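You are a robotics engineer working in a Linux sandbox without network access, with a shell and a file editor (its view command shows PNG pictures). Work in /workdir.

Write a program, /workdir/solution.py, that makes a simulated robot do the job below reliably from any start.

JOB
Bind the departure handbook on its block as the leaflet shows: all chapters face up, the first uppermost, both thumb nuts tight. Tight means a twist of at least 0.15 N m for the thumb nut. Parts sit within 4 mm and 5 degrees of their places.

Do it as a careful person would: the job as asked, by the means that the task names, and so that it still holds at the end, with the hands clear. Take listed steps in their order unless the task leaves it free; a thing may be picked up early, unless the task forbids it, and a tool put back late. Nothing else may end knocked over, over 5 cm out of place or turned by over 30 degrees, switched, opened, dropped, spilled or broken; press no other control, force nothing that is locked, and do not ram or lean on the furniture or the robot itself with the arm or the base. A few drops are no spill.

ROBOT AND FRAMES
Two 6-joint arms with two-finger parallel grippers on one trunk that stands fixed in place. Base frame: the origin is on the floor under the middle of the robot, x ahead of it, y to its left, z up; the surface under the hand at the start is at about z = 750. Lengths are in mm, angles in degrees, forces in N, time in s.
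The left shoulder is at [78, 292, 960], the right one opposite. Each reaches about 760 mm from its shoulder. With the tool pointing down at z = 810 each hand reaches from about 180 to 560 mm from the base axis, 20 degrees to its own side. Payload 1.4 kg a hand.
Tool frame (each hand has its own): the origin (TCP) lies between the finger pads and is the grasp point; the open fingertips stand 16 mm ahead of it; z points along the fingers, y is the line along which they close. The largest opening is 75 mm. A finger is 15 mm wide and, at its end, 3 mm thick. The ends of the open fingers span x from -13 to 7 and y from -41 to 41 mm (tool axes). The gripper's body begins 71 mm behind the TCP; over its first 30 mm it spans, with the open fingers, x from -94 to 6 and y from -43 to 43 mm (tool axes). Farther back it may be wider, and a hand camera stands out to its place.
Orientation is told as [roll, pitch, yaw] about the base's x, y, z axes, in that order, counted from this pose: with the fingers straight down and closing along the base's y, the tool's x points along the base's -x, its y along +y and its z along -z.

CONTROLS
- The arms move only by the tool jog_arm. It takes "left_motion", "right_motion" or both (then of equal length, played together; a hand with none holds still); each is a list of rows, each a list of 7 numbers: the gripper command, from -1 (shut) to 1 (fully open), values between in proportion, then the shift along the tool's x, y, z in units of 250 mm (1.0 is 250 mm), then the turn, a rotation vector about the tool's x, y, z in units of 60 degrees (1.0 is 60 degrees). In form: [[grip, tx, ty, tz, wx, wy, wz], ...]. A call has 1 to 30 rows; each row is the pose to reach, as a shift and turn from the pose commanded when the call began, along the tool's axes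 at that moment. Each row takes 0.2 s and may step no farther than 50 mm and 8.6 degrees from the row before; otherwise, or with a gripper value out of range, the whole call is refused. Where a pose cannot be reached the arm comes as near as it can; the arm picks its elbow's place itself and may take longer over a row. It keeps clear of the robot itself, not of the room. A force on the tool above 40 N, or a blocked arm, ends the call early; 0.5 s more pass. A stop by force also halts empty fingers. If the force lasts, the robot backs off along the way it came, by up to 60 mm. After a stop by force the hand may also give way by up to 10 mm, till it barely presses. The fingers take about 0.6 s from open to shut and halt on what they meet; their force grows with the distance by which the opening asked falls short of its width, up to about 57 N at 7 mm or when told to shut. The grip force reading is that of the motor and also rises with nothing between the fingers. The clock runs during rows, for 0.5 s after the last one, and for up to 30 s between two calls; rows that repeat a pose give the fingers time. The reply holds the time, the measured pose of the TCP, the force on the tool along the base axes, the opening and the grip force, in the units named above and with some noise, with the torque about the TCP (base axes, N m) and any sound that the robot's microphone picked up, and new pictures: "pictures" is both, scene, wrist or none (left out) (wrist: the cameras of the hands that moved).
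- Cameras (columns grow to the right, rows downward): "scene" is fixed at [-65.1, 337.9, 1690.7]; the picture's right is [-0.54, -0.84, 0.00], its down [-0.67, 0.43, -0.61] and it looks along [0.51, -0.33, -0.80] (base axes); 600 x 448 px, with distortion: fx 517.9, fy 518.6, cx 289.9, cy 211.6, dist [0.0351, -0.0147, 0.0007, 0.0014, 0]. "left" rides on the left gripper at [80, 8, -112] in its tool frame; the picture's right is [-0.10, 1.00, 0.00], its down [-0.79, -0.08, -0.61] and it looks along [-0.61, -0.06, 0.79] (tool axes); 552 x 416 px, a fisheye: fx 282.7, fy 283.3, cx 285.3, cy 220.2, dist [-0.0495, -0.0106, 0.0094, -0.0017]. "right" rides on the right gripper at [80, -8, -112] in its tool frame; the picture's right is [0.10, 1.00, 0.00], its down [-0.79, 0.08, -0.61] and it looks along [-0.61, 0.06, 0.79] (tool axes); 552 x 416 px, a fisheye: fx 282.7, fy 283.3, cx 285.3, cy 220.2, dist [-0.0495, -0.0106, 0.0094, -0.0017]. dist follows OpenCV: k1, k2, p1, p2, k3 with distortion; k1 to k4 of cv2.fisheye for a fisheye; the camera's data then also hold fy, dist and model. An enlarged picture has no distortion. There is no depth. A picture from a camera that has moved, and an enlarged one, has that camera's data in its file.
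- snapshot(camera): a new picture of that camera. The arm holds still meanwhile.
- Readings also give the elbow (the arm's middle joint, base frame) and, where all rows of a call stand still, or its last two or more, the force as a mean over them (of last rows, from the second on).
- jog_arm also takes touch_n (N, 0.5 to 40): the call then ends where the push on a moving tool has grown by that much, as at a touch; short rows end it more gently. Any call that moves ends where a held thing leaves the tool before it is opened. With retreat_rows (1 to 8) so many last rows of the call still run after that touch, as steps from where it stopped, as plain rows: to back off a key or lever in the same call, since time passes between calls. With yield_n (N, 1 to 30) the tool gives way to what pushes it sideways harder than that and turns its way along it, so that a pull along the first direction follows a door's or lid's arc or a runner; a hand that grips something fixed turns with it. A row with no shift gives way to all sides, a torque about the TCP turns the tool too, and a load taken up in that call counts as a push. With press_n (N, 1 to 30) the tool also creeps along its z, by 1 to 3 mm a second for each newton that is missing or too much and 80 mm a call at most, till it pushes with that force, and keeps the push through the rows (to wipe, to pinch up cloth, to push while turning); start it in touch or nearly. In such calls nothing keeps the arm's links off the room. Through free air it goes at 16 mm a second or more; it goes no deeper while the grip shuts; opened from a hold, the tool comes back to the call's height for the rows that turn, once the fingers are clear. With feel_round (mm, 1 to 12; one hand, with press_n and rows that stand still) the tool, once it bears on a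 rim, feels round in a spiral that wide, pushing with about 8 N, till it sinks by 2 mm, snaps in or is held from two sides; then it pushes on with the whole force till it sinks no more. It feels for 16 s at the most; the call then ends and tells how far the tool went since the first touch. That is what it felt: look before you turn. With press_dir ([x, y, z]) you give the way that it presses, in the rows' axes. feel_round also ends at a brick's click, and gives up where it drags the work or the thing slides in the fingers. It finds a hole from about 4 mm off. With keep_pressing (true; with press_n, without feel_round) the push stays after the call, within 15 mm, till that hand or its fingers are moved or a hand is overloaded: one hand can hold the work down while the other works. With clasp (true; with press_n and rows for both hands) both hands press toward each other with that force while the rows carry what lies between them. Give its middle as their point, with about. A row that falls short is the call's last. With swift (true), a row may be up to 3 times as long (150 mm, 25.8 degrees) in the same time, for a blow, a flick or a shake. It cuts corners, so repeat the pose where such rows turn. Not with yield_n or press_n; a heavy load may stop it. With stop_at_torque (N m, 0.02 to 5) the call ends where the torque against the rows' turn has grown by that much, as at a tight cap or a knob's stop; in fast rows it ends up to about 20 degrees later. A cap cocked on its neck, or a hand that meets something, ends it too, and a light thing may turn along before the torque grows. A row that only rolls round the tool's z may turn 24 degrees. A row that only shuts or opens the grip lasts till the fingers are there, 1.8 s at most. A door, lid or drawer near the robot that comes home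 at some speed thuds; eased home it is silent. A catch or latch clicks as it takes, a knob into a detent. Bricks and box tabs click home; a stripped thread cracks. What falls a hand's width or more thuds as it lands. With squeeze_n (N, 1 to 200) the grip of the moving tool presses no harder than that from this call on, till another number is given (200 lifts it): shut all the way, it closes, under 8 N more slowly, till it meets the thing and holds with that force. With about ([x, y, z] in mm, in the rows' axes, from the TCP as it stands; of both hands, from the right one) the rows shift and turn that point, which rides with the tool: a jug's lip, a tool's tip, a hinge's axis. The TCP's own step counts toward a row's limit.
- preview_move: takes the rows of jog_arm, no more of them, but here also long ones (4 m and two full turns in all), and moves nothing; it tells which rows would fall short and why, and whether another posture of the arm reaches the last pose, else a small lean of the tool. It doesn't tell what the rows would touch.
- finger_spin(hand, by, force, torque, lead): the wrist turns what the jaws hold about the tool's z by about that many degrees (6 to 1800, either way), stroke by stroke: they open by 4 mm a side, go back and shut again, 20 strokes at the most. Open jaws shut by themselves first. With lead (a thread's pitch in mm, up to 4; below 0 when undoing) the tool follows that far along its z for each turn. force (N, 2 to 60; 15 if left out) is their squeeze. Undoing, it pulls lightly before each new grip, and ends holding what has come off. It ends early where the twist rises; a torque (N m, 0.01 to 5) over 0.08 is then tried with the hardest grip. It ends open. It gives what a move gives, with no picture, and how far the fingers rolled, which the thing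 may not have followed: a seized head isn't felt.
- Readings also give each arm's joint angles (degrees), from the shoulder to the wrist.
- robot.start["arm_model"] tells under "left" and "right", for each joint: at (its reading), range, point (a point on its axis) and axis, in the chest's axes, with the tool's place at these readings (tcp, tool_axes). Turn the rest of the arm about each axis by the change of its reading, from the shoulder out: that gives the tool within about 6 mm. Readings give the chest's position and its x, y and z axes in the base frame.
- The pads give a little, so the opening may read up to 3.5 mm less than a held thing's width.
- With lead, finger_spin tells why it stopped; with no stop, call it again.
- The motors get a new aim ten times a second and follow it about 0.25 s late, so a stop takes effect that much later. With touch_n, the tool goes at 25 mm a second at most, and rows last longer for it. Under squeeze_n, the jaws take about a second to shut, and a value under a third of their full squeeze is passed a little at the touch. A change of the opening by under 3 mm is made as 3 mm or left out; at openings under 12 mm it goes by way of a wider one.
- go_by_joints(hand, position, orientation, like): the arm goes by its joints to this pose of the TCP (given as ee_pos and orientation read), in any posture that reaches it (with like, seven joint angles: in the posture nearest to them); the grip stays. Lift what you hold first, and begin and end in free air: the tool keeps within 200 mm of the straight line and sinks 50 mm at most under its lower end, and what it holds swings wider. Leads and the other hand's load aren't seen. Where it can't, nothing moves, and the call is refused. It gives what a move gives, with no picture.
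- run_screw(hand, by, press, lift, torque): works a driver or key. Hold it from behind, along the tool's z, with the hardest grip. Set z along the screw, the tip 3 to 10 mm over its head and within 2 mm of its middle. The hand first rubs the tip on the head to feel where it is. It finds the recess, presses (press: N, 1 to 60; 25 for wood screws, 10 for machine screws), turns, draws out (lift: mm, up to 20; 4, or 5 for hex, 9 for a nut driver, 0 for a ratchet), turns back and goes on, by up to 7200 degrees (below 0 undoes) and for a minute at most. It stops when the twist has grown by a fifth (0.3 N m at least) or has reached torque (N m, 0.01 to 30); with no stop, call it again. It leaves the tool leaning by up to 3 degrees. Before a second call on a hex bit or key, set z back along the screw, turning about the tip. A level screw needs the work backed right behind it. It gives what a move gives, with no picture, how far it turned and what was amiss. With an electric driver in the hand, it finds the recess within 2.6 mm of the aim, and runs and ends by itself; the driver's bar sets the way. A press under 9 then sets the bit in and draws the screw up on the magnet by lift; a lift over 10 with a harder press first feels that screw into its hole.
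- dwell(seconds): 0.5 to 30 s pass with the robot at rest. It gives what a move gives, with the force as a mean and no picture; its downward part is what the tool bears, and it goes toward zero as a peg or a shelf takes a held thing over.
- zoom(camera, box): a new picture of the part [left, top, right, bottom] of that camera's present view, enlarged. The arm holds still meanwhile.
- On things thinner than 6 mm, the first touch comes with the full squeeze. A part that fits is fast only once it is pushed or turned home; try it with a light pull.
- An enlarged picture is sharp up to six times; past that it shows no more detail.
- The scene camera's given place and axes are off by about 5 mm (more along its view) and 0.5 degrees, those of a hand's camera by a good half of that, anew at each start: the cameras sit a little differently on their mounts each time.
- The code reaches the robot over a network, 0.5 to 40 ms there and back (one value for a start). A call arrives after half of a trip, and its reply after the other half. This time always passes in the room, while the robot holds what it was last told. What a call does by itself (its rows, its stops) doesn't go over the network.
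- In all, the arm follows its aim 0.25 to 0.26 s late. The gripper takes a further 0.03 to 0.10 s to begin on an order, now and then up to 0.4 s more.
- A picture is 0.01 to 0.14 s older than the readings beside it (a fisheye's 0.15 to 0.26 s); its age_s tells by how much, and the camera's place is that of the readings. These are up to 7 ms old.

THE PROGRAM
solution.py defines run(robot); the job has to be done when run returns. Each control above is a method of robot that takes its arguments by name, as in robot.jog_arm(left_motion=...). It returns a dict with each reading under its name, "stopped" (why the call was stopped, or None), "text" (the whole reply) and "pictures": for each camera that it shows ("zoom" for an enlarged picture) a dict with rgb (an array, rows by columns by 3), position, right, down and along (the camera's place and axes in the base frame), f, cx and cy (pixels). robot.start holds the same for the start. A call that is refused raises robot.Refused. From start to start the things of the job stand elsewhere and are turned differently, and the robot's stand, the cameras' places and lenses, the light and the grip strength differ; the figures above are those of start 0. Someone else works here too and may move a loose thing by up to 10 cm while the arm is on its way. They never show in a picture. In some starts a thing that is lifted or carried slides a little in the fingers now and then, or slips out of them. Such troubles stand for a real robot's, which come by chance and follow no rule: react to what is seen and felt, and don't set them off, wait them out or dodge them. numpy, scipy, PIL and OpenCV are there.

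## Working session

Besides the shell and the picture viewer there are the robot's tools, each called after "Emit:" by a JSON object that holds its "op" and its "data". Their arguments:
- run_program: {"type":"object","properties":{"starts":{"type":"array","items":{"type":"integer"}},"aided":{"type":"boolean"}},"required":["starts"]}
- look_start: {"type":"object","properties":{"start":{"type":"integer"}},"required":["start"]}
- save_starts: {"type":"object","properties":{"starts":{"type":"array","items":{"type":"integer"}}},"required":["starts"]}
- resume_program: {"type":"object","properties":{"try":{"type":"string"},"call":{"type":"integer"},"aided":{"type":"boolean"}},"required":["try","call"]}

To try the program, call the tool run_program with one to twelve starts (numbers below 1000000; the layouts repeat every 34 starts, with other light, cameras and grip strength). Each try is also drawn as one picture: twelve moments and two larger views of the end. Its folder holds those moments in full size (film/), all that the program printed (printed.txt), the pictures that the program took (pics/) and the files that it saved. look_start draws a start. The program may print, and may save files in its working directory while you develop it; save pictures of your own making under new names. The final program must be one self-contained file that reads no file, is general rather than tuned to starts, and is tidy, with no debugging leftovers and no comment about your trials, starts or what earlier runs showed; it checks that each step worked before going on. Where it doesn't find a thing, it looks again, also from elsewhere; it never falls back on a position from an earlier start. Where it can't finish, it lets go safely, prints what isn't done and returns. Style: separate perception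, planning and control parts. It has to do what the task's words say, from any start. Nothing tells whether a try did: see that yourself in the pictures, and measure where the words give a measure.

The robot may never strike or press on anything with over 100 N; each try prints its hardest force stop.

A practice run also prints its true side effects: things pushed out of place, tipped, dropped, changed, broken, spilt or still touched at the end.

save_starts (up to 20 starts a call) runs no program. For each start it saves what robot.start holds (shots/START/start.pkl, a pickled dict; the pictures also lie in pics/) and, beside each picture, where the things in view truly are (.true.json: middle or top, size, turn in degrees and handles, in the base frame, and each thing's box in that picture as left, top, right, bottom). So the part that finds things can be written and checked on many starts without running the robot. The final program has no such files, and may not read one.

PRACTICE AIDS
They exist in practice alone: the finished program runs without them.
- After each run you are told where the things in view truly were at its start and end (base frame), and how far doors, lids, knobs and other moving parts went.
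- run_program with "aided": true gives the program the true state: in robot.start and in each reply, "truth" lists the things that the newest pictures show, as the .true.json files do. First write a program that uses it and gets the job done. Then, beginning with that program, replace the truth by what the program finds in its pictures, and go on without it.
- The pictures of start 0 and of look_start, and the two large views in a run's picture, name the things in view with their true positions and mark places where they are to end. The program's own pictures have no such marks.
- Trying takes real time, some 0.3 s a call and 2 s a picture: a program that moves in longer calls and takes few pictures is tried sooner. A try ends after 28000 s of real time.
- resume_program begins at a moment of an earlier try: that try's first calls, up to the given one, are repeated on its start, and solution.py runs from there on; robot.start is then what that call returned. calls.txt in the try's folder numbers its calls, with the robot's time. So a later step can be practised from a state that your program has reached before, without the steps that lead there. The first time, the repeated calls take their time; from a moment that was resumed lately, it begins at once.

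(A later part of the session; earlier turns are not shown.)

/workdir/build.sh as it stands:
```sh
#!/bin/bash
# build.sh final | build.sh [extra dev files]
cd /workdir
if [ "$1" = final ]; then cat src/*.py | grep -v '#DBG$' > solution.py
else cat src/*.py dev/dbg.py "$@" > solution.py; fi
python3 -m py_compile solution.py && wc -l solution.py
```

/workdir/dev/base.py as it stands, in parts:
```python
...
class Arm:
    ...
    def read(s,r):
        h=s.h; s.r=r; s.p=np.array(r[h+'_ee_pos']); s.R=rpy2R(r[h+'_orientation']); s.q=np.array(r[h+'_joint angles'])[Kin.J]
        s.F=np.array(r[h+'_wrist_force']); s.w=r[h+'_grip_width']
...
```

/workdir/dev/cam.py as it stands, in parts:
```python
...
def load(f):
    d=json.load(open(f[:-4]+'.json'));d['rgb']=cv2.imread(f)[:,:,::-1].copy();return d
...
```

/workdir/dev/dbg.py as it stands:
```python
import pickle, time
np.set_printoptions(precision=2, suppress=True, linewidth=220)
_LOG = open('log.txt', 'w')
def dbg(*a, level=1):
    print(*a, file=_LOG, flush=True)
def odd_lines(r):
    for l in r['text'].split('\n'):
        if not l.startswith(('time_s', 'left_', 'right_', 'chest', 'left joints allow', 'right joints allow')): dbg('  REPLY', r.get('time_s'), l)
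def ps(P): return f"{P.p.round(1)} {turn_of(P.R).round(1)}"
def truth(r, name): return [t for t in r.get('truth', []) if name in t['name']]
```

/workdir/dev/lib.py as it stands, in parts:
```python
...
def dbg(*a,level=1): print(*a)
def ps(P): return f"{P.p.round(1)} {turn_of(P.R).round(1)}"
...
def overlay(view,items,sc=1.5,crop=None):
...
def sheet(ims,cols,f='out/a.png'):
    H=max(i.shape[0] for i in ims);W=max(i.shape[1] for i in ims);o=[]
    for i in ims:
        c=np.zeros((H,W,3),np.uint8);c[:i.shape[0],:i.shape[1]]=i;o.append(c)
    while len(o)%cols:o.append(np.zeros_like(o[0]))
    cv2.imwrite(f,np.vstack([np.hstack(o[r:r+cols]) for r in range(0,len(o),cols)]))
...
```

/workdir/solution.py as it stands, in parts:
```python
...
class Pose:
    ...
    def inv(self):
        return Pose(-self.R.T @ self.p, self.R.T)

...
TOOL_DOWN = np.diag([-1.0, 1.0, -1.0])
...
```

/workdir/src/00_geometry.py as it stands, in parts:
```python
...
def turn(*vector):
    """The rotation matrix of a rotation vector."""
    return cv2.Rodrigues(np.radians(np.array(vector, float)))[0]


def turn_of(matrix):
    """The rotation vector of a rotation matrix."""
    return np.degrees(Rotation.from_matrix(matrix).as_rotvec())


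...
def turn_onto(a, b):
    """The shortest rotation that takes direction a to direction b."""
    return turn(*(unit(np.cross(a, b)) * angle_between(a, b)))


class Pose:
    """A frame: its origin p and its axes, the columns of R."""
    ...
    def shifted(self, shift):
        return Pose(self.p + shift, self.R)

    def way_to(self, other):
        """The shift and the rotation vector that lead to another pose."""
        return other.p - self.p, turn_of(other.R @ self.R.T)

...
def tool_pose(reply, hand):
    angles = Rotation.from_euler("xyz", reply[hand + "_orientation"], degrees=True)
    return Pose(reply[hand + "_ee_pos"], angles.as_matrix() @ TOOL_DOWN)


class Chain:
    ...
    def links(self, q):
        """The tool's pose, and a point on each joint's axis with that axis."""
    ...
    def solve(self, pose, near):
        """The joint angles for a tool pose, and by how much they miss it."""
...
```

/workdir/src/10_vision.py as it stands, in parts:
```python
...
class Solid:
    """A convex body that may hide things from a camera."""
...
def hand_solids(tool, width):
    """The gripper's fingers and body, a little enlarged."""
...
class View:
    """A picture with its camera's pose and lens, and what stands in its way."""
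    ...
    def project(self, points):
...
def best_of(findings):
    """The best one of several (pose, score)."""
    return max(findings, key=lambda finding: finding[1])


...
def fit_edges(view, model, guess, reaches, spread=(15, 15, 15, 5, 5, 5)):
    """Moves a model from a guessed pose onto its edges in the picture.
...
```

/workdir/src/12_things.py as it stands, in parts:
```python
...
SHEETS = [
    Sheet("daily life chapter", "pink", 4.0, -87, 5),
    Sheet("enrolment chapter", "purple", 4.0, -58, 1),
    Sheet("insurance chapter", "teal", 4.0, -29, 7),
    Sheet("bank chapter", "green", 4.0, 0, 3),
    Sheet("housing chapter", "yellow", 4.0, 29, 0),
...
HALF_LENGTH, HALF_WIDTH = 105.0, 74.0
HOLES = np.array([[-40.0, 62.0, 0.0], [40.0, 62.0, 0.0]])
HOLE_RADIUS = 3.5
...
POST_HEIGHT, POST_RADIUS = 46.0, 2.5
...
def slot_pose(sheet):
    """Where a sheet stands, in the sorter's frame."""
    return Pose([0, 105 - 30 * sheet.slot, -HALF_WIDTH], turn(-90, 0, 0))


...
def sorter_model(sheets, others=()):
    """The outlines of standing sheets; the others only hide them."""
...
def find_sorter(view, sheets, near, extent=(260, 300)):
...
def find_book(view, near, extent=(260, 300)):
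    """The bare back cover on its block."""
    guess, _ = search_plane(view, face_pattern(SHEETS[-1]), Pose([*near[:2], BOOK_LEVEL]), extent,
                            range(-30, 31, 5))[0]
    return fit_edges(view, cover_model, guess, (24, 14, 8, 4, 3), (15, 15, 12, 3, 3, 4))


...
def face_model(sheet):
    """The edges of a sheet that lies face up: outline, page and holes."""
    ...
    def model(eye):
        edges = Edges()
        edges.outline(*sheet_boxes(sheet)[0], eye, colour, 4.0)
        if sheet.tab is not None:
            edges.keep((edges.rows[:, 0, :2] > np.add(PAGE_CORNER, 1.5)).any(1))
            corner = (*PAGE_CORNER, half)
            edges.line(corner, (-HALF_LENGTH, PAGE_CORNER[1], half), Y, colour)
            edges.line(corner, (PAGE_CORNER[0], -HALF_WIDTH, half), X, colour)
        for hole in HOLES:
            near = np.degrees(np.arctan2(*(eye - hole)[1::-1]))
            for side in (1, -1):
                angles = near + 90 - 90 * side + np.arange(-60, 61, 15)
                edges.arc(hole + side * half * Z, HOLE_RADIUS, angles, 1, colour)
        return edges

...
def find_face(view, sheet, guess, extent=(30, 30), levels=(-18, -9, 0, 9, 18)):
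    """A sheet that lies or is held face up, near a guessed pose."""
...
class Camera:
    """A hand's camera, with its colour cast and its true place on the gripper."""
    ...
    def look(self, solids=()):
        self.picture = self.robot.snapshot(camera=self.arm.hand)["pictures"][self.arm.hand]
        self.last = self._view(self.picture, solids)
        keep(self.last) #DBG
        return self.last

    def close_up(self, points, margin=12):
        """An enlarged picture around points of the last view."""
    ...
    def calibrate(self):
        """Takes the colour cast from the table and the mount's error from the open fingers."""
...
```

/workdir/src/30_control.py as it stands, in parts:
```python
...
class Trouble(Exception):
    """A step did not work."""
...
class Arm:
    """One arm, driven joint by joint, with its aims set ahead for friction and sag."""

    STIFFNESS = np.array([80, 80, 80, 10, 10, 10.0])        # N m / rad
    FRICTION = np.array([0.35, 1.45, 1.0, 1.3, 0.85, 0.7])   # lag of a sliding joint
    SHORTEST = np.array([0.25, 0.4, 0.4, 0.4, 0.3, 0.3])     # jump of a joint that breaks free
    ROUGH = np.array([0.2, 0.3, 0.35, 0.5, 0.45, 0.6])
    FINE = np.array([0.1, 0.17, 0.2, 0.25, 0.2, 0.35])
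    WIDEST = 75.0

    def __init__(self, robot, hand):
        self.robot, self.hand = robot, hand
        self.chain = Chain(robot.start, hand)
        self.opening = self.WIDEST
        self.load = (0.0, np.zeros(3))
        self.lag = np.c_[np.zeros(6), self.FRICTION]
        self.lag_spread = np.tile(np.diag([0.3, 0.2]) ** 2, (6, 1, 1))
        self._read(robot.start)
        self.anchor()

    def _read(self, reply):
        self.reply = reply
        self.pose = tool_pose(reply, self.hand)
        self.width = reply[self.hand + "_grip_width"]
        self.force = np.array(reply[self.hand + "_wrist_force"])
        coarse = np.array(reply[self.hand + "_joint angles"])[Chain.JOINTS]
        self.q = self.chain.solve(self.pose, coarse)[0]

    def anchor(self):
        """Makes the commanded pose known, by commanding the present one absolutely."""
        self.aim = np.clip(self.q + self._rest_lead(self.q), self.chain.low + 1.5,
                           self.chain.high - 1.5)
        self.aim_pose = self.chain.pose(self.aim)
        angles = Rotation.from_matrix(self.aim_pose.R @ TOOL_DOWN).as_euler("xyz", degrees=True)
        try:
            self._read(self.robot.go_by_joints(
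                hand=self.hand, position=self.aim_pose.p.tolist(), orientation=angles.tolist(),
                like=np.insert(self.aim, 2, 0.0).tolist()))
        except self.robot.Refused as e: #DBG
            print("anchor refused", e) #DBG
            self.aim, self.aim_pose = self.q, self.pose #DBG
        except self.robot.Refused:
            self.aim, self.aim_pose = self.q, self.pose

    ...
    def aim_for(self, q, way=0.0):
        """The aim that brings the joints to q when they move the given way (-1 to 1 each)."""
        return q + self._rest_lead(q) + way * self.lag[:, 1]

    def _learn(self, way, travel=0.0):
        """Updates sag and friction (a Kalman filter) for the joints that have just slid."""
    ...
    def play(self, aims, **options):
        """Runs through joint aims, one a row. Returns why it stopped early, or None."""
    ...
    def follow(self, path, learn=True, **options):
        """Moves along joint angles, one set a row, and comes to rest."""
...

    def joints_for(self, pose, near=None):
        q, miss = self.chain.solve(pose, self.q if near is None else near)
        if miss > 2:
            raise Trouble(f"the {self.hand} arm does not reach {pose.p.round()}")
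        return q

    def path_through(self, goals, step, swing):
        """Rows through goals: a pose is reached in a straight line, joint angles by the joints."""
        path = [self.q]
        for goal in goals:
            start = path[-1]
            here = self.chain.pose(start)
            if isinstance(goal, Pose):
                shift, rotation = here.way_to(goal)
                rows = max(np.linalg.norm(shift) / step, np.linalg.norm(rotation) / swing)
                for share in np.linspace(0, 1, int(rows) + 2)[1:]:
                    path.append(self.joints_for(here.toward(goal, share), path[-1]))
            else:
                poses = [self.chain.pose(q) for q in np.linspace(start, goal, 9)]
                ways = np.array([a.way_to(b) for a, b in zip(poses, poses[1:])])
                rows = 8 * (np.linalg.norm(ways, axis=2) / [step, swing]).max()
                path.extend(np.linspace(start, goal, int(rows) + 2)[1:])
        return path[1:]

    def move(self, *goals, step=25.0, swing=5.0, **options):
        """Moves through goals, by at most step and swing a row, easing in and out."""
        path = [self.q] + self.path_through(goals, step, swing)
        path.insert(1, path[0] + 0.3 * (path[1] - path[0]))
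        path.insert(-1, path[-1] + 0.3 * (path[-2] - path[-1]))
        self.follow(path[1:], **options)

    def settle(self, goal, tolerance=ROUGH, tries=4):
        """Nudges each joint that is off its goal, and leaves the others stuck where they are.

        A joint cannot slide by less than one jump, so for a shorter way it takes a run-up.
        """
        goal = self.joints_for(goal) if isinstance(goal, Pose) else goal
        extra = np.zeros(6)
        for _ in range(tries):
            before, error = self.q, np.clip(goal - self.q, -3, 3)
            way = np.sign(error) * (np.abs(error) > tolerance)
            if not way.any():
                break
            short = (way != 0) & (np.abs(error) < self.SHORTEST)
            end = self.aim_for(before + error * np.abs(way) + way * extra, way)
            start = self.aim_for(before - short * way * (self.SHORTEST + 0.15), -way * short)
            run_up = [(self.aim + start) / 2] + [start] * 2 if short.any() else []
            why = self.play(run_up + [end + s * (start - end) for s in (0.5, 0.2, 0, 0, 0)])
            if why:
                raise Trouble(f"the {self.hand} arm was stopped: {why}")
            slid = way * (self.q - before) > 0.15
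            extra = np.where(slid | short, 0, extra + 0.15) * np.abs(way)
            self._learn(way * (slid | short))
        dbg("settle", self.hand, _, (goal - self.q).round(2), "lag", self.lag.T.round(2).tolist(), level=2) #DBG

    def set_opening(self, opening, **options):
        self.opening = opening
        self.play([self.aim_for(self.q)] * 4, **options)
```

View /workdir/out/a.png

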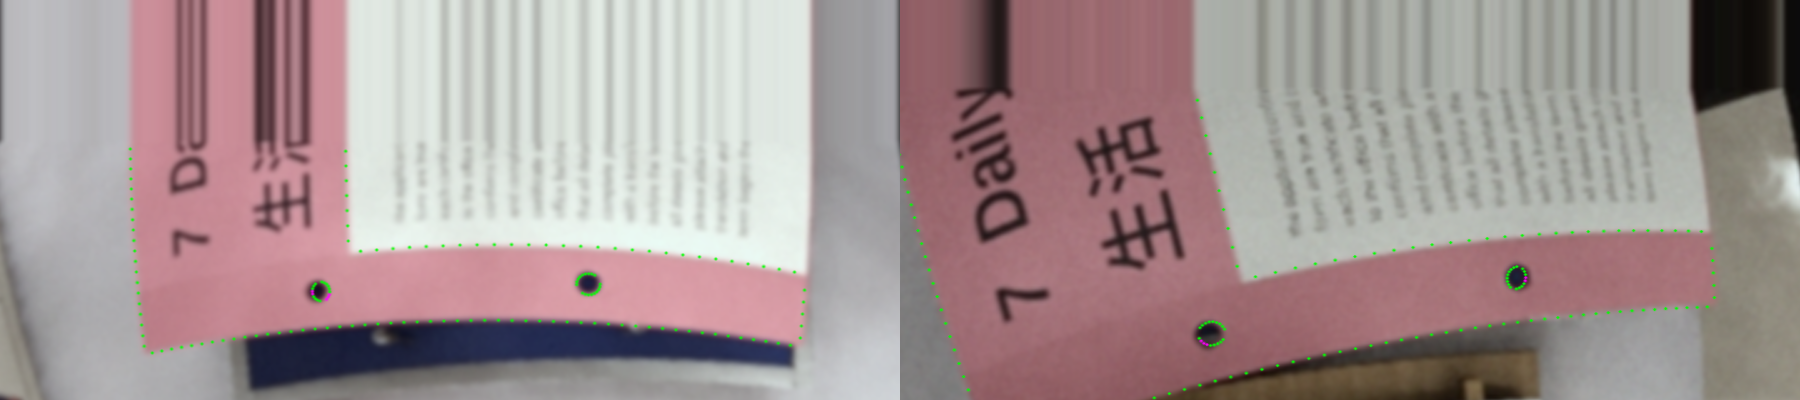

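```bash
cd /workdir && python3 - <<'E'
s=open('src/12_things.py').read()
s=s.replace('''            for side in (1, -1):
                angles = near + 90 - 90 * side + np.arange(-60, 61, 15)
                edges.arc(hole + side * half * Z, HOLE_RADIUS, angles, 1, colour)
''','''            edges.arc(hole + half * Z, HOLE_RADIUS, near + np.arange(-80, 81, 8), 1, colour)
''')
open('src/12_things.py','w').write(s)
s=open('src/30_control.py').read()
s=s.replace('''        self.load = (0.0, np.zeros(3))
''','''        self.load = (0.0, np.zeros(3))
        self.slant = np.eye(3)
''')
s=s.replace('''        self.pose = tool_pose(reply, self.hand)
''','''        self.reading = tool_pose(reply, self.hand)
''').replace('self.chain.solve(self.pose, coarse)[0]\n','''self.chain.solve(self.reading, coarse)[0]

    @property
    def pose(self):
        return Pose(self.reading.p, self.slant @ self.reading.R)

    def pose_at(self, q):
        reading = self.chain.pose(q)
        return Pose(reading.p, self.slant @ reading.R)

    def solids(self):
        return hand_solids(self.pose, self.width)

    def level(self, seen):
        """Corrects the tool's tilt by a thing known to lie level. Returns that thing's pose."""
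        tilt = turn_onto(seen.R[:, 2], Z)
        self.slant = tilt @ self.slant
        return Pose(self.reading.p, tilt) @ seen.shifted(-self.reading.p)
''').replace('self.q, self.pose','self.q, self.reading')
s=s.replace('''    def joints_for(self, pose, near=None):
        q, miss = self.chain.solve(pose, self.q if near is None else near)
''','''    def solve(self, pose, near=None):
        return self.chain.solve(Pose(pose.p, self.slant.T @ pose.R), self.q if near is None else near)

    def joints_for(self, pose, near=None):
        q, miss = self.solve(pose, near)
''').replace('here = self.chain.pose(start)','here = self.pose_at(start)')
a=s.index('    def settle');b=s.index('    def set_opening')
s=s[:a]+'''    def nudge(self, change, extra=0.0):
        """Slides some joints by a little, and leaves the others stuck where they are.

        A joint cannot slide by less than one jump, so for a shorter way it takes a run-up.
        Returns how much more push each joint will need next time.
        """
        before, way = self.q, np.sign(change)
        short = (way != 0) & (np.abs(change) < self.SHORTEST)
        end = self.aim_for(before + np.clip(change, -3, 3) + way * extra, way)
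        start = self.aim_for(before - short * way * (self.SHORTEST + 0.15), -way * short)
        run_up = [(self.aim + start) / 2] + [start] * 2 if short.any() else []
        why = self.play(run_up + [end + s * (start - end) for s in (0.5, 0.2, 0, 0, 0)])
        if why:
            raise Trouble(f"the {self.hand} arm was stopped: {why}")
        slid = (way * (self.q - before) > 0.15) | short
        self._learn(way * slid)
        return np.where(slid, 0, extra + 0.15) * np.abs(way)

    def settle(self, goal, tolerance=ROUGH, tries=4):
        """Nudges each joint that is off its goal."""
        goal, extra = self.joints_for(goal) if isinstance(goal, Pose) else goal, 0.0
        for _ in range(tries):
            change = (goal - self.q) * (np.abs(goal - self.q) > tolerance)
            if not change.any():
                break
            extra = self.nudge(change, extra)

    def trim(self, goal, point, tolerance, tries=8):
        """Brings a point of the tool to its place at a goal, with as few joints as will do.

        The tolerance is given along and about the base's axes.
        """
        subsets, extra = np.array(list(itertools.product((0, 1), repeat=6)))[1:], 0.0
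        for _ in range(tries):
            error = np.r_[goal @ point - self.pose @ point, self.pose.way_to(goal)[1]] / tolerance
            if np.abs(error).max() < 1:
                break
            _, points, axes = self.chain.links(self.q)
            J = (np.hstack([np.radians(np.cross(axes, self.pose @ point - points)), axes]) / tolerance).T
            changes = np.array([np.linalg.pinv(J * subset) @ error * subset for subset in subsets])
            cost = (((changes @ J.T - error) ** 2).sum(1)
                    + (subsets * (self.SCATTER + 0.1 * np.abs(changes)) ** 2) @ (J ** 2).sum(0))
            cost += 1e3 * np.array([self.chain.room(self.q + change) < 0.5 for change in changes])
            q0 = self.q #DBG
            extra = self.nudge(changes[cost.argmin()], extra)
            dbg("   trim", (error * tolerance).round(1), changes[cost.argmin()], self.q - q0, level=2) #DBG

'''+s[b:]
s=s.replace('''    ROUGH = np''','''    SCATTER = np.array([0.08, 0.12, 0.14, 0.16, 0.12, 0.2])  # of the place where it stops
    ROUGH = np''')
open('src/30_control.py','w').write(s)
E
cat > src/20_planning.py <<'E'
# ======================================================================================
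# Planning
# ======================================================================================

SHEET_PITCH = 8.0    # a sheet goes on spine first, which keeps the wrist and the lower finger high
SIDEWAYS = np.array([40, 50, 100, -60, 70, 85.0])    # the right arm's posture with a level sheet


def first_within_reach(arm, poses, near=None, room=3.0):
    """The joint angles for the first pose that the arm reaches with room to spare."""
    for pose in poses:
        q, miss = arm.solve(pose, near)
        if miss < 1 and arm.chain.room(q) > room:
            return q
    raise Trouble(f"the {arm.hand} arm does not reach far enough")


def plan_view(camera, target, offset, R):
    """A camera's place relative to a target, leaning back toward the robot as far as it must."""
    poses = (Pose(target, turn(0, -lean, 0)) @ Pose(offset, R) @ Pose(-camera.place.p)
             for lean in (0, 5, 10, 15, -5, 20, -10, 25, 30, -15, 35, 40))
    return first_within_reach(camera.arm, poses, camera.arm.chain.home)


def plan_station(camera, book):
    """Where the left camera watches the posts, with the whole sheet above the fingers in view."""
    return plan_view(camera, book @ (0, 62, POST_HEIGHT), book.R @ (0, 48, 216),
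                     book.R @ turn(-33, 0, 0) @ turn(0, 0, 90) @ TOOL_DOWN)


def sheet_over_posts(book, sheet, height):
    """A held sheet whose holes' lower rims are at a height over the tips of the posts."""
    return (book @ Pose([0, 62, POST_HEIGHT + height], turn(-SHEET_PITCH, 0, 0))
            @ Pose([0, -62, sheet.thickness / 2]))


def way_out(book):
    """The shift that draws the fingers out from under a sheet on the posts."""
    return book.R @ (-62, -46, 0)


def forearm_clearance(arm, q, sorter, standing):
    """The gap between the forearm and the sheets that stand in the sorter."""
    if not standing:
        return np.inf
    _, points, axes = arm.chain.links(q)
    wrist = points[4] + axes[4] * ((points[5] - points[4]) @ axes[4])
    centres = sorter.inv @ np.vstack([np.linspace(points[2], points[3], 5), wrist])
    high = np.array([HALF_LENGTH, max(slot_pose(sheet).p[1] for sheet in standing) + 3, 6])
    gaps = np.linalg.norm(centres - np.clip(centres, (-HALF_LENGTH, -108, -150), high), axis=1)
    return float((gaps - (58, 42, 36, 40, 47, 40)).min())


def plan_sheet_grasp(arm, sheet, book, stack, sorter, standing):
    """The tool's pose on a sheet's fore-edge, slanted so that the forearm passes the sorter."""
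    lowest = sheet_over_posts(book, sheet, stack + 12 - POST_HEIGHT)
    options = []
    for slant, along in itertools.product(range(30, 56, 5), (10, 0, -10, -20)):
        grasp = Pose([along, -62, 0], turn(0, 0, -slant) @ turn(90, 0, 0) @ TOOL_DOWN)
        tools = [sheet_over_posts(book, sheet, 25) @ grasp, lowest @ grasp,
                 (lowest @ grasp).shifted(way_out(book))]
        joints, misses = zip(*(arm.solve(tool, SIDEWAYS) for tool in tools))
        room = min(arm.chain.room(q) for q in joints) - max(misses)
        gap = min(forearm_clearance(arm, q, sorter, standing) for q in joints)
        options.append((grasp, min(gap, 30) + 6 * min(room, 7) - 0.25 * abs(along) - 0.3 * abs(slant - 40),
                        (slant, along, round(gap), round(room)) #DBG
                        ))
    dbg("grasp", best_of(options)[1:]) #DBG
    return best_of(options)[0]


E
cat >> dev/dbg.py <<'E'
KEPT = []
TAG = ['']
def keep(v): KEPT.append(dict(tag=TAG[0], rgb=np.clip(v.rgb + .5, 0, 255).astype(np.uint8), p=v.pose.p, R=v.pose.R, focal=v.focal, centre=v.centre, model=v.model, dist=v.dist, solids=[s.faces for s in v.solids], notes={}))
def note(**k): KEPT[-1]['notes'].update({a: (b.p, b.R) if isinstance(b, Pose) else b for a, b in k.items()})
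def dump(): pickle.dump(KEPT, open('views.pkl', 'wb'))
E
cat >> dev/lib.py <<'E'
def keep(v): pass
def note(**k): pass
def views(run):
    out=[]
    for d in pickle.load(open(glob.glob(f'/workdir/runs/{run}/views.pkl')[0],'rb')):
        v=View.__new__(View);v.rgb=d['rgb'].astype(np.float32);v.pose=Pose(d['p'],d['R']);v.focal=d['focal'];v.centre=d['centre'];v.model=d['model'];v.dist=d['dist'];v.tag=d['tag'];v.solids=[]
        for f in d['solids']:
            s=Solid.__new__(Solid);s.faces=f;v.solids.append(s)
        v.n={a:Pose(*b) if isinstance(b,tuple) and len(b)==2 and np.shape(b[1])==(3,3) else b for a,b in d['notes'].items()};out.append(v)
    return out
E
cat > dev/e5.py <<'E'
def run(robot):
    try: go(robot)
    finally: dump()
def go(robot):
    L,R=Arm(robot,'left'),Arm(robot,'right');CL,CR=Camera(robot,L),Camera(robot,R)
    if R.pose.p[2]<1000:R.move(Pose([*R.pose.p[:2],1000],turn(0,-10,0)@TOOL_DOWN))
    L.move(plan_view(CL,[300,270,800],[0,0,300],turn(0,-5,0)@TOOL_DOWN));book,q=find_book(CL.calibrate(),(460,170));book=L.level(book);dbg('book',ps(book),q)
    R.move(plan_view(CR,[270,-250,900],[0,0,220],turn(0,-10,0)@TOOL_DOWN));sorter,q=find_sorter(CR.calibrate(),SHEETS,(460,-250));sorter=R.level(sorter);dbg('sorter',ps(sorter),q)
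    L.move(plan_station(CL,book));L.play([L.aim_for(L.q)]*2);TAG[0]='station'
    book,q=fit_edges(CL.look(),cover_model,book,(24,14,8,4,3));book=L.level(book);dbg('book',ps(book),q,'slant',turn_of(L.slant));CL.look()
    stack=0;bias=(np.zeros(3),np.zeros(3))
    for k,sh in enumerate(SHEETS):
        dbg('=====',sh.name,R.reply['time_s']);standing=SHEETS[k:]
        grasp=plan_sheet_grasp(R,sh,book,stack,sorter,standing[1:])
        R.opening=20
        R.move(plan_view(CR,sorter@(0,slot_pose(sh).p[1],0),sorter.R@(-185,-8,150),sorter.R@turn(0,-24,0)@TOOL_DOWN));TAG[0]='rlook'
        sorter,q=fit_edges(CR.look(),sorter_model(standing),sorter,(16,10,6,3),(8,8,5,1.5,1.5,2));sorter=R.level(sorter);dbg('sorter',ps(sorter),q,'slant',turn_of(R.slant))
        TAG[0]='posts';tips=book@(HOLES+POST_HEIGHT*Z);CL.look();note(book=book,k=k);CL.close_up(tips,16);note(book=book,k=k)
        P=(sorter@slot_pose(sh)@grasp).shifted(52*Z);R.move(P);R.settle(P);TAG[0]='rpre'
        s2,q=fit_edges(CR.look(),sorter_model(standing),sorter,(16,10,6,3),(3,4,3,.7,.7,1));s2=R.level(s2);dbg('sorter',ps(s2),q,'slant',turn_of(R.slant))
        P=s2@slot_pose(sh)@grasp;R.move(P,step=12);R.trim(P,np.zeros(3),(3,1.5,2.5,1,1.5,1));R.set_opening(0);dbg('shut',R.width,R.force)
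        R.load=(1.1,grasp.inv.p)
        R.move(P.shifted(60*Z),step=12);R.move(P.shifted(180*Z),step=20);dbg('lifted',R.width)
        def tool(h,back=0):
            T=(sheet_over_posts(book,sh,h)@grasp).shifted(-back*Y);return Pose(T.p+bias[0],turn(*bias[1])@T.R)
        R.move(tool(150,130),tool(55,35),tool(28),step=15,swing=4)
        def see(tag):
            TAG[0]=tag;T=Pose(R.pose.p-bias[0],turn(*-bias[1])@R.pose.R);g=T@grasp.inv
            S,q=find_face(CL.look(),sh,g);note(S=S,k=k)
            if tag!='hover':
                S2,q2=fit_edges(CL.close_up(S@[[-105,74,0],[105,74,0],[105,0,0],[-105,0,0]],8),face_model(sh),S,(6,4,3));note(S=S2,k=k);dbg('    zoom diff',ps((S@Pose([0,62,0])).inv@S2@Pose([0,62,0])),round(q2,2))
            H=book.inv@S@Pose([0,62,-sh.thickness/2]);b=(S@grasp).way_to(R.pose)
            dbg(tag,ps(H.shifted(-46*Z)),round(q,2),'bias',b[0],b[1],'q',R.q,'F',R.force);return S,H,b
        S,H,bias=see('hover')
        hole=grasp.inv@(0,62,0)
        for h,tol in((12,(1.5,1.5,3,1.5,1.5,1)),(5,(.5,.5,2,1.5,1.2,.6)),(5,(.5,.5,2,1.5,1.2,.6)),(5,(.5,.5,2,1.5,1.2,.6))):
            if h>8:R.move(tool(h),step=5,swing=2)
            R.trim(tool(h),hole,tol);S,H,bias=see('align')
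            if h<8 and np.abs(H.p[:2]-[0,62]).max()<.7:break
        _,pts,ax=R.chain.links(R.q);rate=np.radians(np.cross(ax[3],R.pose@hole-pts[3]));dbg('rate',rate)
        d=np.zeros(6);d[3]=-(H.p[2]-46+10)/rate[2];q0=R.q
        R.follow(np.linspace(q0,q0+d,9)[1:],learn=False);dbg('J4',d[3],R.q-q0);S,H,b=see('down')
        if H.p[2]>43:print('not threaded',sh.name);return
        R.move(tool(min(stack+12-46,H.p[2]-47)),step=4,learn=False);see('low')
        R.load=(0,np.zeros(3));R.set_opening(14);see('open')
        R.move(R.pose.shifted(way_out(book)),step=10);see('out')
        R.move(R.pose.shifted((1000-R.pose.p[2])*Z));stack+=sh.thickness
E
./build.sh dev/e5.py
```

```text
942 solution.py
```

Emit:
{"op": "run_program", "data": {"starts": [4]}}

```text
start 4: the program ran to its end; ended at 205 s after 144 calls; force stops 0; side effects: book chapter is still touched; picture: runs/009_start4/film.png
truly, at the start (base frame, mm): daily life chapter middle [496.0, -294.0, 835.0], turned 146.0 degrees; enrolment chapter middle [466.0, -178.0, 835.0], turned 135.0 degrees; insurance chapter middle [510.0, -353.0, 835.0], turned 121.0 degrees; bank chapter middle [481.0, -236.0, 835.0], turned 104.0 degrees; housing chapter middle [459.0, -149.0, 835.0], turned 88.0 degrees; flight chapter middle [503.0, -324.0, 835.0], turned 74.0 degrees; visa chapter middle [473.0, -207.0, 835.0], turned 63.0 degrees; front cover middle [488.0, -265.0, 830.0], turned 104.0 degrees; clamping strip middle [475.0, 330.0, 772.0], turned -85.0 degrees; thumb nut middle [473.0, 397.0, 765.0], turned -16.0 degrees; thumb nut middle [368.0, 406.0, 763.0], turned 46.0 degrees; back cover middle [458.0, 169.0, 835.0], turned -90.0 degrees; binding block middle [458.0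, 170.0, 782.0], turned -90.0 degrees; fastener board middle [473.0, 354.0, 760.0], turned -85.0 degrees; chapter sorter middle [485.0, -251.0, 778.0], turned -76.0 degrees
truly, at the end (base frame, mm): daily life chapter middle [456.0, 164.0, 815.0], turned -91.0 degrees; enrolment chapter middle [455.0, 163.0, 819.0], turned -91.0 degrees; insurance chapter middle [460.0, 163.0, 874.0], turned -90.0 degrees; bank chapter middle [481.0, -236.0, 835.0], turned 104.0 degrees; housing chapter middle [459.0, -149.0, 835.0], turned 102.0 degrees; flight chapter middle [503.0, -324.0, 835.0], turned 101.0 degrees; visa chapter middle [473.0, -207.0, 835.0], turned 99.0 degrees; front cover middle [488.0, -265.0, 830.0], turned 104.0 degrees; clamping strip middle [475.0, 330.0, 772.0], turned -85.0 degrees; thumb nut middle [473.0, 397.0, 765.0], turned -16.0 degrees; thumb nut middle [368.0, 406.0, 763.0], turned 46.0 degrees; back cover middle [458.0, 169.0, 835.0], turned -90.0 degrees; binding block middle [458.0, 170.0, 782.0], turned -90.0 degrees; fastener board middle [473.0, 354.0, 760.0], turned -85.0 degrees; leaflet middle [825.0, 211.0, 883.0], turned -75.0 degrees; chapter sorter middle [485.0, -251.0, 778.0], turned -76.0 degrees
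not threaded insurance chapter
```

```bash
cd /workdir && cut -c1-200 runs/009_start4/log.txt | sed 's/ q \[.*F/ F/; s/  */ /g'
```

```text
calibrate left [0.94 1.03 1.02] [ 0. -2.4 3.8] [-0.1 0. 0.1] 1.0
book [454.6 168.8 813.4] [-0. -0. -3.7] 0.9847328244274809
calibrate right [0.96 1.04 1.01] [ 3.2 0.7 -4. ] [-0. -0.1 -0. ] 0.8174603174603174
sorter [ 487.5 -245.9 904.8] [-0. 0. 14.7] 0.7010309278350515
book [452. 165.4 814. ] [ 0. 0. -3.2] 0.9726027397260274 slant [ 0.74 -2.53 -0.06]
===== daily life chapter 8.3
grasp (-9.53177987800116, (30, 10, 23, -4))
sorter [ 486.3 -250. 908.5] [ 0. 0. 15.1] 0.7853025936599424 slant [-0.65 2.31 0.02]
sorter [ 484.6 -250.7 909.1] [-0. -0. 15.2] 0.7635983263598326 slant [-0.73 2.24 0.02]
 trim [-1.6 1.3 -3.2 0.1 0.8 0.2] [ 0. 0.38 0. 0.32 -0.39 0. ] [ 0.09 0.46 -0.01 0.23 -0.24 0.06]
shut 3.4 [ 1.2 -1.6 0.2]
lifted 3.4
hover [ 5.2 53.1 14.6] [-9.2 -0.6 -3.9] 0.92 bias [ 0.61 6.58 13.98] [1.09 0.59 4.23] F [-5.3 -4.9 4.4]
 trim [ 0.2 -0.5 -3.3 -0.3 0.8 0. ] [0. 0. 0. 0.71 0. 0. ] [ 0.11 -0.08 -0.09 0.72 0.06 -0.04]
 zoom diff [-0.5 0.2 1.1] [0.1 0.2 0.1] 0.77
align [-1.4 65. 13. ] [-8. -0.5 -0. ] 0.95 bias [ 1.04 4.7 14.45] [1.05 0.7 4.26] F [-1.2 -1.2 -1.3]
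 trim [ 1.2 -3.1 -8. -0. 0.5 -0. ] [-0.27 -0. 0. 1.73 0. -0.46] [-0.27 -0.06 0.1 1.62 -0.09 -0.66]
 zoom diff [-0.7 0.2 1.8] [0. 0.5 0.1] 0.78
align [-1.2 62.7 3.6] [-9.2 -0. 0. ] 0.89 bias [ 1.64 4.12 15.05] [0.99 1.06 4.15] F [-2.2 0.8 -0.5]
 trim [ 1.2 -0.8 1.4 1.2 0.1 -0. ] [-0.14 0. 0. 0. 0. 0.55] [-0.01 -0.01 0.04 -0.03 0.11 0.72]
 trim [ 0.6 -0.8 0. 0.8 -0.6 0.2] [ 0. -0. -0. -0.37 0. -0.99] [ 0.07 0.04 -0.07 -0.08 -0.07 -0.76]
 trim [ 1.3 -1.2 1. 1.1 0.2 -0.1] [-0.16 0. 0. 0. 0. 0.37] [-0.12 0. 0.01 -0.02 0.06 0.21]
 zoom diff [-0.7 0.2 1.5] [-0. 0.3 0.1] 0.77
align [-0.3 62.2 4.1] [-9.1 0.1 -0.1] 0.99 bias [ 1.9 4.23 15.21] [1.01 0.92 4.08] F [-2.7 -0.1 0.1]
rate [-0.66 -0.45 -4.57]
J4 3.092333851366877 [ 0.06 -0.07 0.06 2.47 -0.08 -0.01]
 zoom diff [-0.5 0.1 0.5] [ 0.1 -0. 0.1] 0.78
down [-2.8 60.8 -5.7] [-10.5 2.4 0. ] 0.95 bias [ 1.61 4.54 14.01] [1.07 0.7 4.26] F [-1.7 -1.1 -1.4]
 zoom diff [-0.3 0.3 -1.8] [-0.3 -1.2 0.1] 0.85
low [ -0.2 62.6 -28.2] [-7.8 0.1 0.1] 0.85 bias [ 1.1 4.23 13.22] [1.1 0.65 4.26] F [-7. -5.4 5.5]
 zoom diff [-1.1 0.8 -0.2] [-0.3 -1.2 0.4] 0.78
open [ -0.4 61.8 -44.2] [-14.4 -0.6 0.1] 0.95 bias [ 2.07 2.56 16.4 ] [7.83 1. 4.24] F [-0.1 -0.7 -0.3]
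 zoom diff [-2.2 -0.1 2.8] [ 1.4 -0.9 0.3] 0.11
out [-22. 50.7 -55.5] [ -8.3 -1. -10.3] 0.14 bias [-17.13 -28.7 36.86] [ 1.61 2.56 14.48] F [ 3.7 3.2 -7. ]
===== enrolment chapter 70.1
grasp (3.887444426166109, (30, 10, 27, -3))
sorter [ 486.1 -247.7 908.3] [-0. -0. 14.8] 0.7815533980582524 slant [-1.34 1.82 0. ]
sorter [ 485.1 -248.7 908.4] [-0. 0. 15.] 0.7846534653465347 slant [-1.36 1.88 0. ]
shut 3.5 [0.5 0.9 0.1]
lifted 3.4
hover [ 4.1 59.7 33.7] [-7.5 0.5 -0.6] 0.96 bias [ 0.25 6.35 14.53] [0.29 0.26 4.5 ] F [-6.7 -5.3 3.2]
 zoom diff [-0.3 0.3 1.2] [-0.1 0.5 0.1] 0.87
align [ 3.1 60.5 11.8] [-7.9 -0. -0.4] 0.96 bias [-0.9 6.71 14.41] [0.16 0.21 4.79] F [-6.2 -4.3 4.7]
 trim [-3. 1.6 -6.8 -0.1 0. 0.4] [ 0.29 0.52 0. 0. 0. -0.49] [ 0.16 0.92 -0.04 0.01 -0.07 -0.11]
 trim [-0.3 1.1 2.8 0.4 -0.6 0.2] [ 0. 0. 0. -0.85 -0.19 0. ] [-0.03 -0.15 0.06 -1.02 -0.01 0.01]
 trim [-1.1 0.9 -3. -0.2 0.3 0.2] [0.12 0. 0. 0.46 0. 0. ] [ 0.02 0. -0.03 0.14 -0.08 0.04]
 trim [-0.6 0.8 -2.7 -0.2 0.2 0.1] [ 0. 0. 0. 0.54 -0. 0.42] [-0.07 -0.06 0.05 0.68 0.04 0.5 ]
 trim [-0.9 1.5 -0.8 -0. -0.8 0.3] [ 0.16 0. 0. -0.46 0. -0.89] [ 0.29 0.04 -0.11 -0.5 0.12 -0.83]
 trim [ 0.6 -0.7 -1.7 0.1 0.4 0. ] [ 0. 0. 0. 0. 0. -0.79] [-0.07 0.03 -0.04 0.02 -0.12 -0.61]
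 zoom diff [-0.5 0.4 0.6] [ 0. -0.2 0. ] 0.77
align [-0.9 62.3 4.9] [-8.4 -0.8 0.1] 0.91 bias [-0.46 6.47 14.88] [0.22 0.08 4.76] F [-1. -0.8 -1.8]
 trim [ 0.9 -0.4 0.1 0.4 0.8 -0.1] [0. 0. 0. 0. 0.18 0. ] [-0.08 -0.03 0.15 -0.11 -0.18 -0.02]
 trim [ 1.5 0.4 0.3 0.4 0.8 -0.2] [ 0. 0. -0. 0. 0.31 0.66] [ 0.02 -0.04 -0.11 0.24 0.53 0.1 ]
 trim [-1.2 0.3 0.2 0.5 0.6 0.3] [ 0. -0. 0. 0. -0.24 0.34] [-0.08 0.01 0.05 -0.14 -0.52 0.4 ]
 trim [ 0.8 0.5 -1. 0.2 0.3 -0.1] [ 0. 0. -0.33 0.71 0. 0. ] [ 0.1 0.03 -0.33 0.62 0.13 -0.04]
 trim [ 0.3 -0.7 -0. 0.4 0.1 -0.1] [ 0. 0. 0. 0. 0. -0.34] [ 0.01 0.03 0.02 -0.05 0.02 -0.1 ]
 trim [ 0.4 -0.7 0.4 0.4 0.2 -0.1] [ 0. 0. 0. 0. 0. -0.22] [ 0. 0. 0.01 -0.01 -0.05 -0.51]
 trim [ 0.7 -0.6 1.4 0.7 0.6 -0.2] [ 0. -0. 0. 0. 0.16 0.41] [-0.04 -0.09 0.11 0.09 0.16 0.17]
 zoom diff [-0.4 0.4 0.9] [-0. 0. 0.] 0.81
align [-1.3 62.7 3.8] [-8.6 -0.6 0.3] 0.93 bias [ 0.29 5.71 15.03] [0.08 0.28 4.46] F [ 0.6 0. -1.2]
 trim [ 1.2 -0.7 1.2 0.5 0.6 -0.3] [0. 0. 0. 0. 0.27 0.28] [ 0.05 -0. -0.02 0. 0.45 0.05]
 trim [-0.6 -0.9 1.2 0.6 0.6 0.1] [ 0. -0. 0.34 -0.62 0. 0.22] [-0.05 0.06 0.37 -0.63 -0.22 0.48]
 trim [ 1. -0.1 0.4 0.2 0.4 -0. ] [0. 0. 0. 0. 0.19 0. ] [-0.08 -0.07 0.03 0.04 0.13 -0.09]
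 trim [-0.4 0.6 0.2 0.2 0.4 0.2] [0. 0. 0. 0. 0. 0.58] [-0.01 0. -0.01 0.02 -0.17 0.68]
 zoom diff [-0.3 0.4 0.4] [-0.1 0. 0. ] 0.83
align [-0.6 62.2 6.1] [-7.9 0.3 -0.1] 0.86 bias [ 0.52 5.1 15.05] [0.11 0.16 4.51] F [-0.9 -0.6 -2.4]
rate [-0.6 -0.41 -4.56]
J4 3.521055946939421 [ 0.09 0.07 -0.02 2.52 0.05 0.05]
 zoom diff [-0.5 0.4 0.3] [-0.1 -0.2 0. ] 0.8
down [-2.2 60.7 -5.6] [-9.3 2.3 -0.1] 0.92 bias [ 0.1 5.99 14.72] [0.12 0.32 4.62] F [-1.5 -1.5 -1.6]
 zoom diff [-0.1 -0. -3.3] [-0.3 -1.8 0. ] 0.83
low [ 0.3 62.8 -24.4] [-8.1 0.1 0.1] 0.99 bias [ 0.02 4.98 13.38] [0.39 0.11 4.69] F [-6.6 -4.9 5.1]
 zoom diff [ 0.3 -0.1 -4. ] [-0.8 -1.7 -0.2] 0.81
open [ -0.2 62.6 -40.1] [-14.6 -0.5 -0.1] 0.86 bias [ 0.95 2.79 16.19] [6.93 0.51 4.83] F [-0.7 -0.1 -0.2]
 zoom diff [ 1. -0.5 -3.5] [-0.1 -0.5 -0.6] 0.09
out [-39.6 48.5 -60.2] [-7. 0.5 6. ] 0.14 bias [-37.52 -26.42 47.41] [-1.02 -0.35 -1.36] F [ 4.3 3.5 -7.5]
===== insurance chapter 147.8
grasp (1.0881456675069145, (30, 10, 24, -3))
sorter [ 485.9 -252.8 909.1] [ 0. -0. 15.1] 0.8429602888086642 slant [0.3 1.86 0.03]
sorter [ 484.4 -251.9 908.6] [-0. 0. 15.3] 0.8034682080924855 slant [0.21 1.96 0.03]
shut 3.5 [-1.8 0.7 0.2]
lifted 3.5
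hover [-3.7 61.1 26.1] [-10. 0. -0.2] 0.96 bias [ 1.54 3.94 14.72] [2.03 0.35 4.76] F [-6.2 -4.5 4.1]
 zoom diff [-0.5 0.2 1.2] [0. 0.2 0.1] 0.84
align [-2.2 63.8 12.1] [-8.1 0. -0. ] 0.99 bias [ 2.75 1.61 14.59] [1.89 0.46 4.65] F [-6.6 -3.3 3.8]
 trim [ 2.1 -1.9 -7.1 0.1 -0. -0. ] [-0.26 0.51 0. 0. 0. -0.54] [-0.28 0.82 0.01 -0.16 0.08 -0.2 ]
 trim [-0.1 0.6 1.3 0.6 -0.4 0.3] [ 0. 0. 0. -0.33 0. 0. ] [ 0.01 -0.18 0.01 -0.16 -0.01 -0.05]
 zoom diff [-0.5 0.2 1.1] [0. 0.2 0.1] 0.81
align [-0.2 61.1 5.2] [-8.5 0.3 -0.2] 0.95 bias [ 2.97 1.98 15.44] [1.96 0.28 4.55] F [-0.8 -0.5 -0.3]
 trim [ 0.3 0.8 -0.2 0.5 -0.2 0.2] [ 0. 0. 0. -0.24 0. 0. ] [ 0.01 -0.01 0.03 -0.24 -0. 0. ]
 trim [ 0.3 0.6 -1.2 0.4 -0.1 0.2] [ 0. 0. 0. 0. 0. -0.05] [ 0.02 0.08 -0.05 -0.03 -0.04 -0.5 ]
 trim [0.6 0.5 0.1 0.6 0.4 0.1] [ 0. 0. 0. -0.28 0. 0. ] [ 0.01 -0.01 -0.05 -0.95 0.02 0.07]
 trim [-0.2 -0. -4.8 0. 1.2 0.1] [0. 0. 0. 0.91 0. 0. ] [-0.01 0.05 0.01 -0.05 -0.01 -0. ]
 trim [-0.2 0.1 -4.5 0. 1.2 0.1] [0. 0. 0. 0.84 0. 0. ] [ 0.03 -0.15 0.05 0.65 0.08 0.05]
 trim [ 0.1 0.1 -2.8 0.3 0.7 0.2] [0. 0. 0. 0.4 0. 0. ] [ 0. -0. -0. 0. 0. -0.]
 trim [ 0.1 0.1 -2.8 0.3 0.7 0.2] [0. 0. 0. 0.4 0. 0. ] [ 0.09 -0.01 0.08 -0.06 -0.01 -0. ]
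 trim [ 1.2 -0.3 -2.7 0.3 0.7 0.1] [0. 0. 0. 0.54 0.3 0. ] [ 0.02 0.05 -0.07 0.44 0.45 0.04]
 zoom diff [-0.3 0.3 0.7] [-0.1 0.1 0. ] 0.84
align [ 1.8 61. 5.7] [-8.5 -0.5 -0.5] 0.95 bias [ 2.15 3.15 15.39] [1.92 0.53 4.56] F [-2.4 -0.7 -1.6]
 trim [-1.7 1. -0.6 0.5 0.5 0.5] [ 0. 0. 0. 0. -0.35 0.38] [-0.06 0.05 -0.01 -0.11 -0.62 0.48]
 trim [ 0.8 0.9 -2. 0.2 0.2 0. ] [ 0. 0. -0.42 1.01 0. 0. ] [-0.03 -0.05 -0.31 0.36 0.08 -0.09]
 trim [-0.9 0.5 -2.8 0.2 0.2 0.1] [0. 0. 0. 0.72 0. 0.48] [-0.06 -0. -0. 1.24 -0.02 0.43]
 trim [-0.5 1.3 1.9 0.7 -1.2 0.2] [ 0.13 -0. 0. -0.85 0. -0.6 ] [ 0.1 0.02 -0.05 -0.64 0.02 -0.69]
 zoom diff [-0.4 0.2 1.1] [-0. 0.3 0. ] 0.84
align [ 2.5 60.4 5.1] [-8.6 0.3 -0.4] 0.97 bias [ 0.93 4.4 15.35] [1.87 0.24 4.98] F [ 0.5 -0.8 -0.6]
rate [-0.6 -0.4 -4.52]
J4 3.333513770986125 [-0.02 -0.02 0.04 1.44 0.06 0.13]
 zoom diff [-0.4 0.1 1.9] [0.1 0.6 0. ] 0.86
down [ 1.3 59.6 -1.6] [-9.4 1.1 -0.3] 0.95 bias [ 1.27 4.23 15.55] [1.88 0.8 4.79] F [-1.6 -1.8 -1.4]
```

```bash
cd /workdir && grep -E '^(hover|low|out)' runs/009_start4/log.txt | sed 's/ \[.* q \[/ [/' | head -3; cat > dev/t6.py <<'E'
exec(open('dev/lib.py').read())
V=views('009_start4');ims=[]
print([(v.tag,v.rgb.shape[:2],int(v.focal[0])) for v in V[:14]])
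P=[v for v in V if v.tag=='posts']
ims=[overlay(P[0],[(cover_model,P[0].n['book'])],1.2),overlay(P[4],[],1.2)]
a=[v for v in V if v.tag=='down' and not v.model][0];ims.append(overlay(a,[(face_model(SHEETS[0]),a.n['S'])],1.2)[80:580])
for v in P[1::2]:
    b=v.n['book'];o=[]
    for h in HOLES[::-1]:
        c=v.project(b@(h+46*Z))[0];im=cv2.resize(cv2.getRectSubPix(v.rgb[:,:,::-1].astype(np.uint8),(82,110),(float(c[0]),float(c[1]))),None,fx=4,fy=4,interpolation=cv2.INTER_CUBIC)
        for t in range(0,360,20):
            p=(v.project(b@(h+45*Z+2.5*turn(0,0,t)@X))[0]-c)*4+[163.5,219.5];cv2.circle(im,tuple(p.round().astype(int).tolist()),1,(0,255,0),-1)
        o.append(im)
    ims.append(np.hstack(o))
sheet(ims,3)
E
python3 dev/t6.py
```

```text
hover [ 35.16  44.68 115.93 -65.15  68.54  82.27] F [-5.3 -4.9  4.4]
low [ 34.26  55.82 109.46 -70.26  63.47  83.44] F [-7.  -5.4  5.5]
out [ 34.46  49.97 129.93 -84.67  63.79  83.47] F [ 3.7  3.2 -7. ]
[('', (416, 552), 282), ('', (416, 552), 282), ('station', (416, 552), 282), ('station', (416, 552), 282), ('rlook', (416, 552), 282), ('posts', (416, 552), 282), ('posts', (552, 552), 1048), ('rpre', (416, 552), 282), ('hover', (416, 552), 282), ('align', (416, 552), 282), ('align', (552, 552), 379), ('align', (416, 552), 282), ('align', (552, 552), 398), ('align', (416, 552), 282)]
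```

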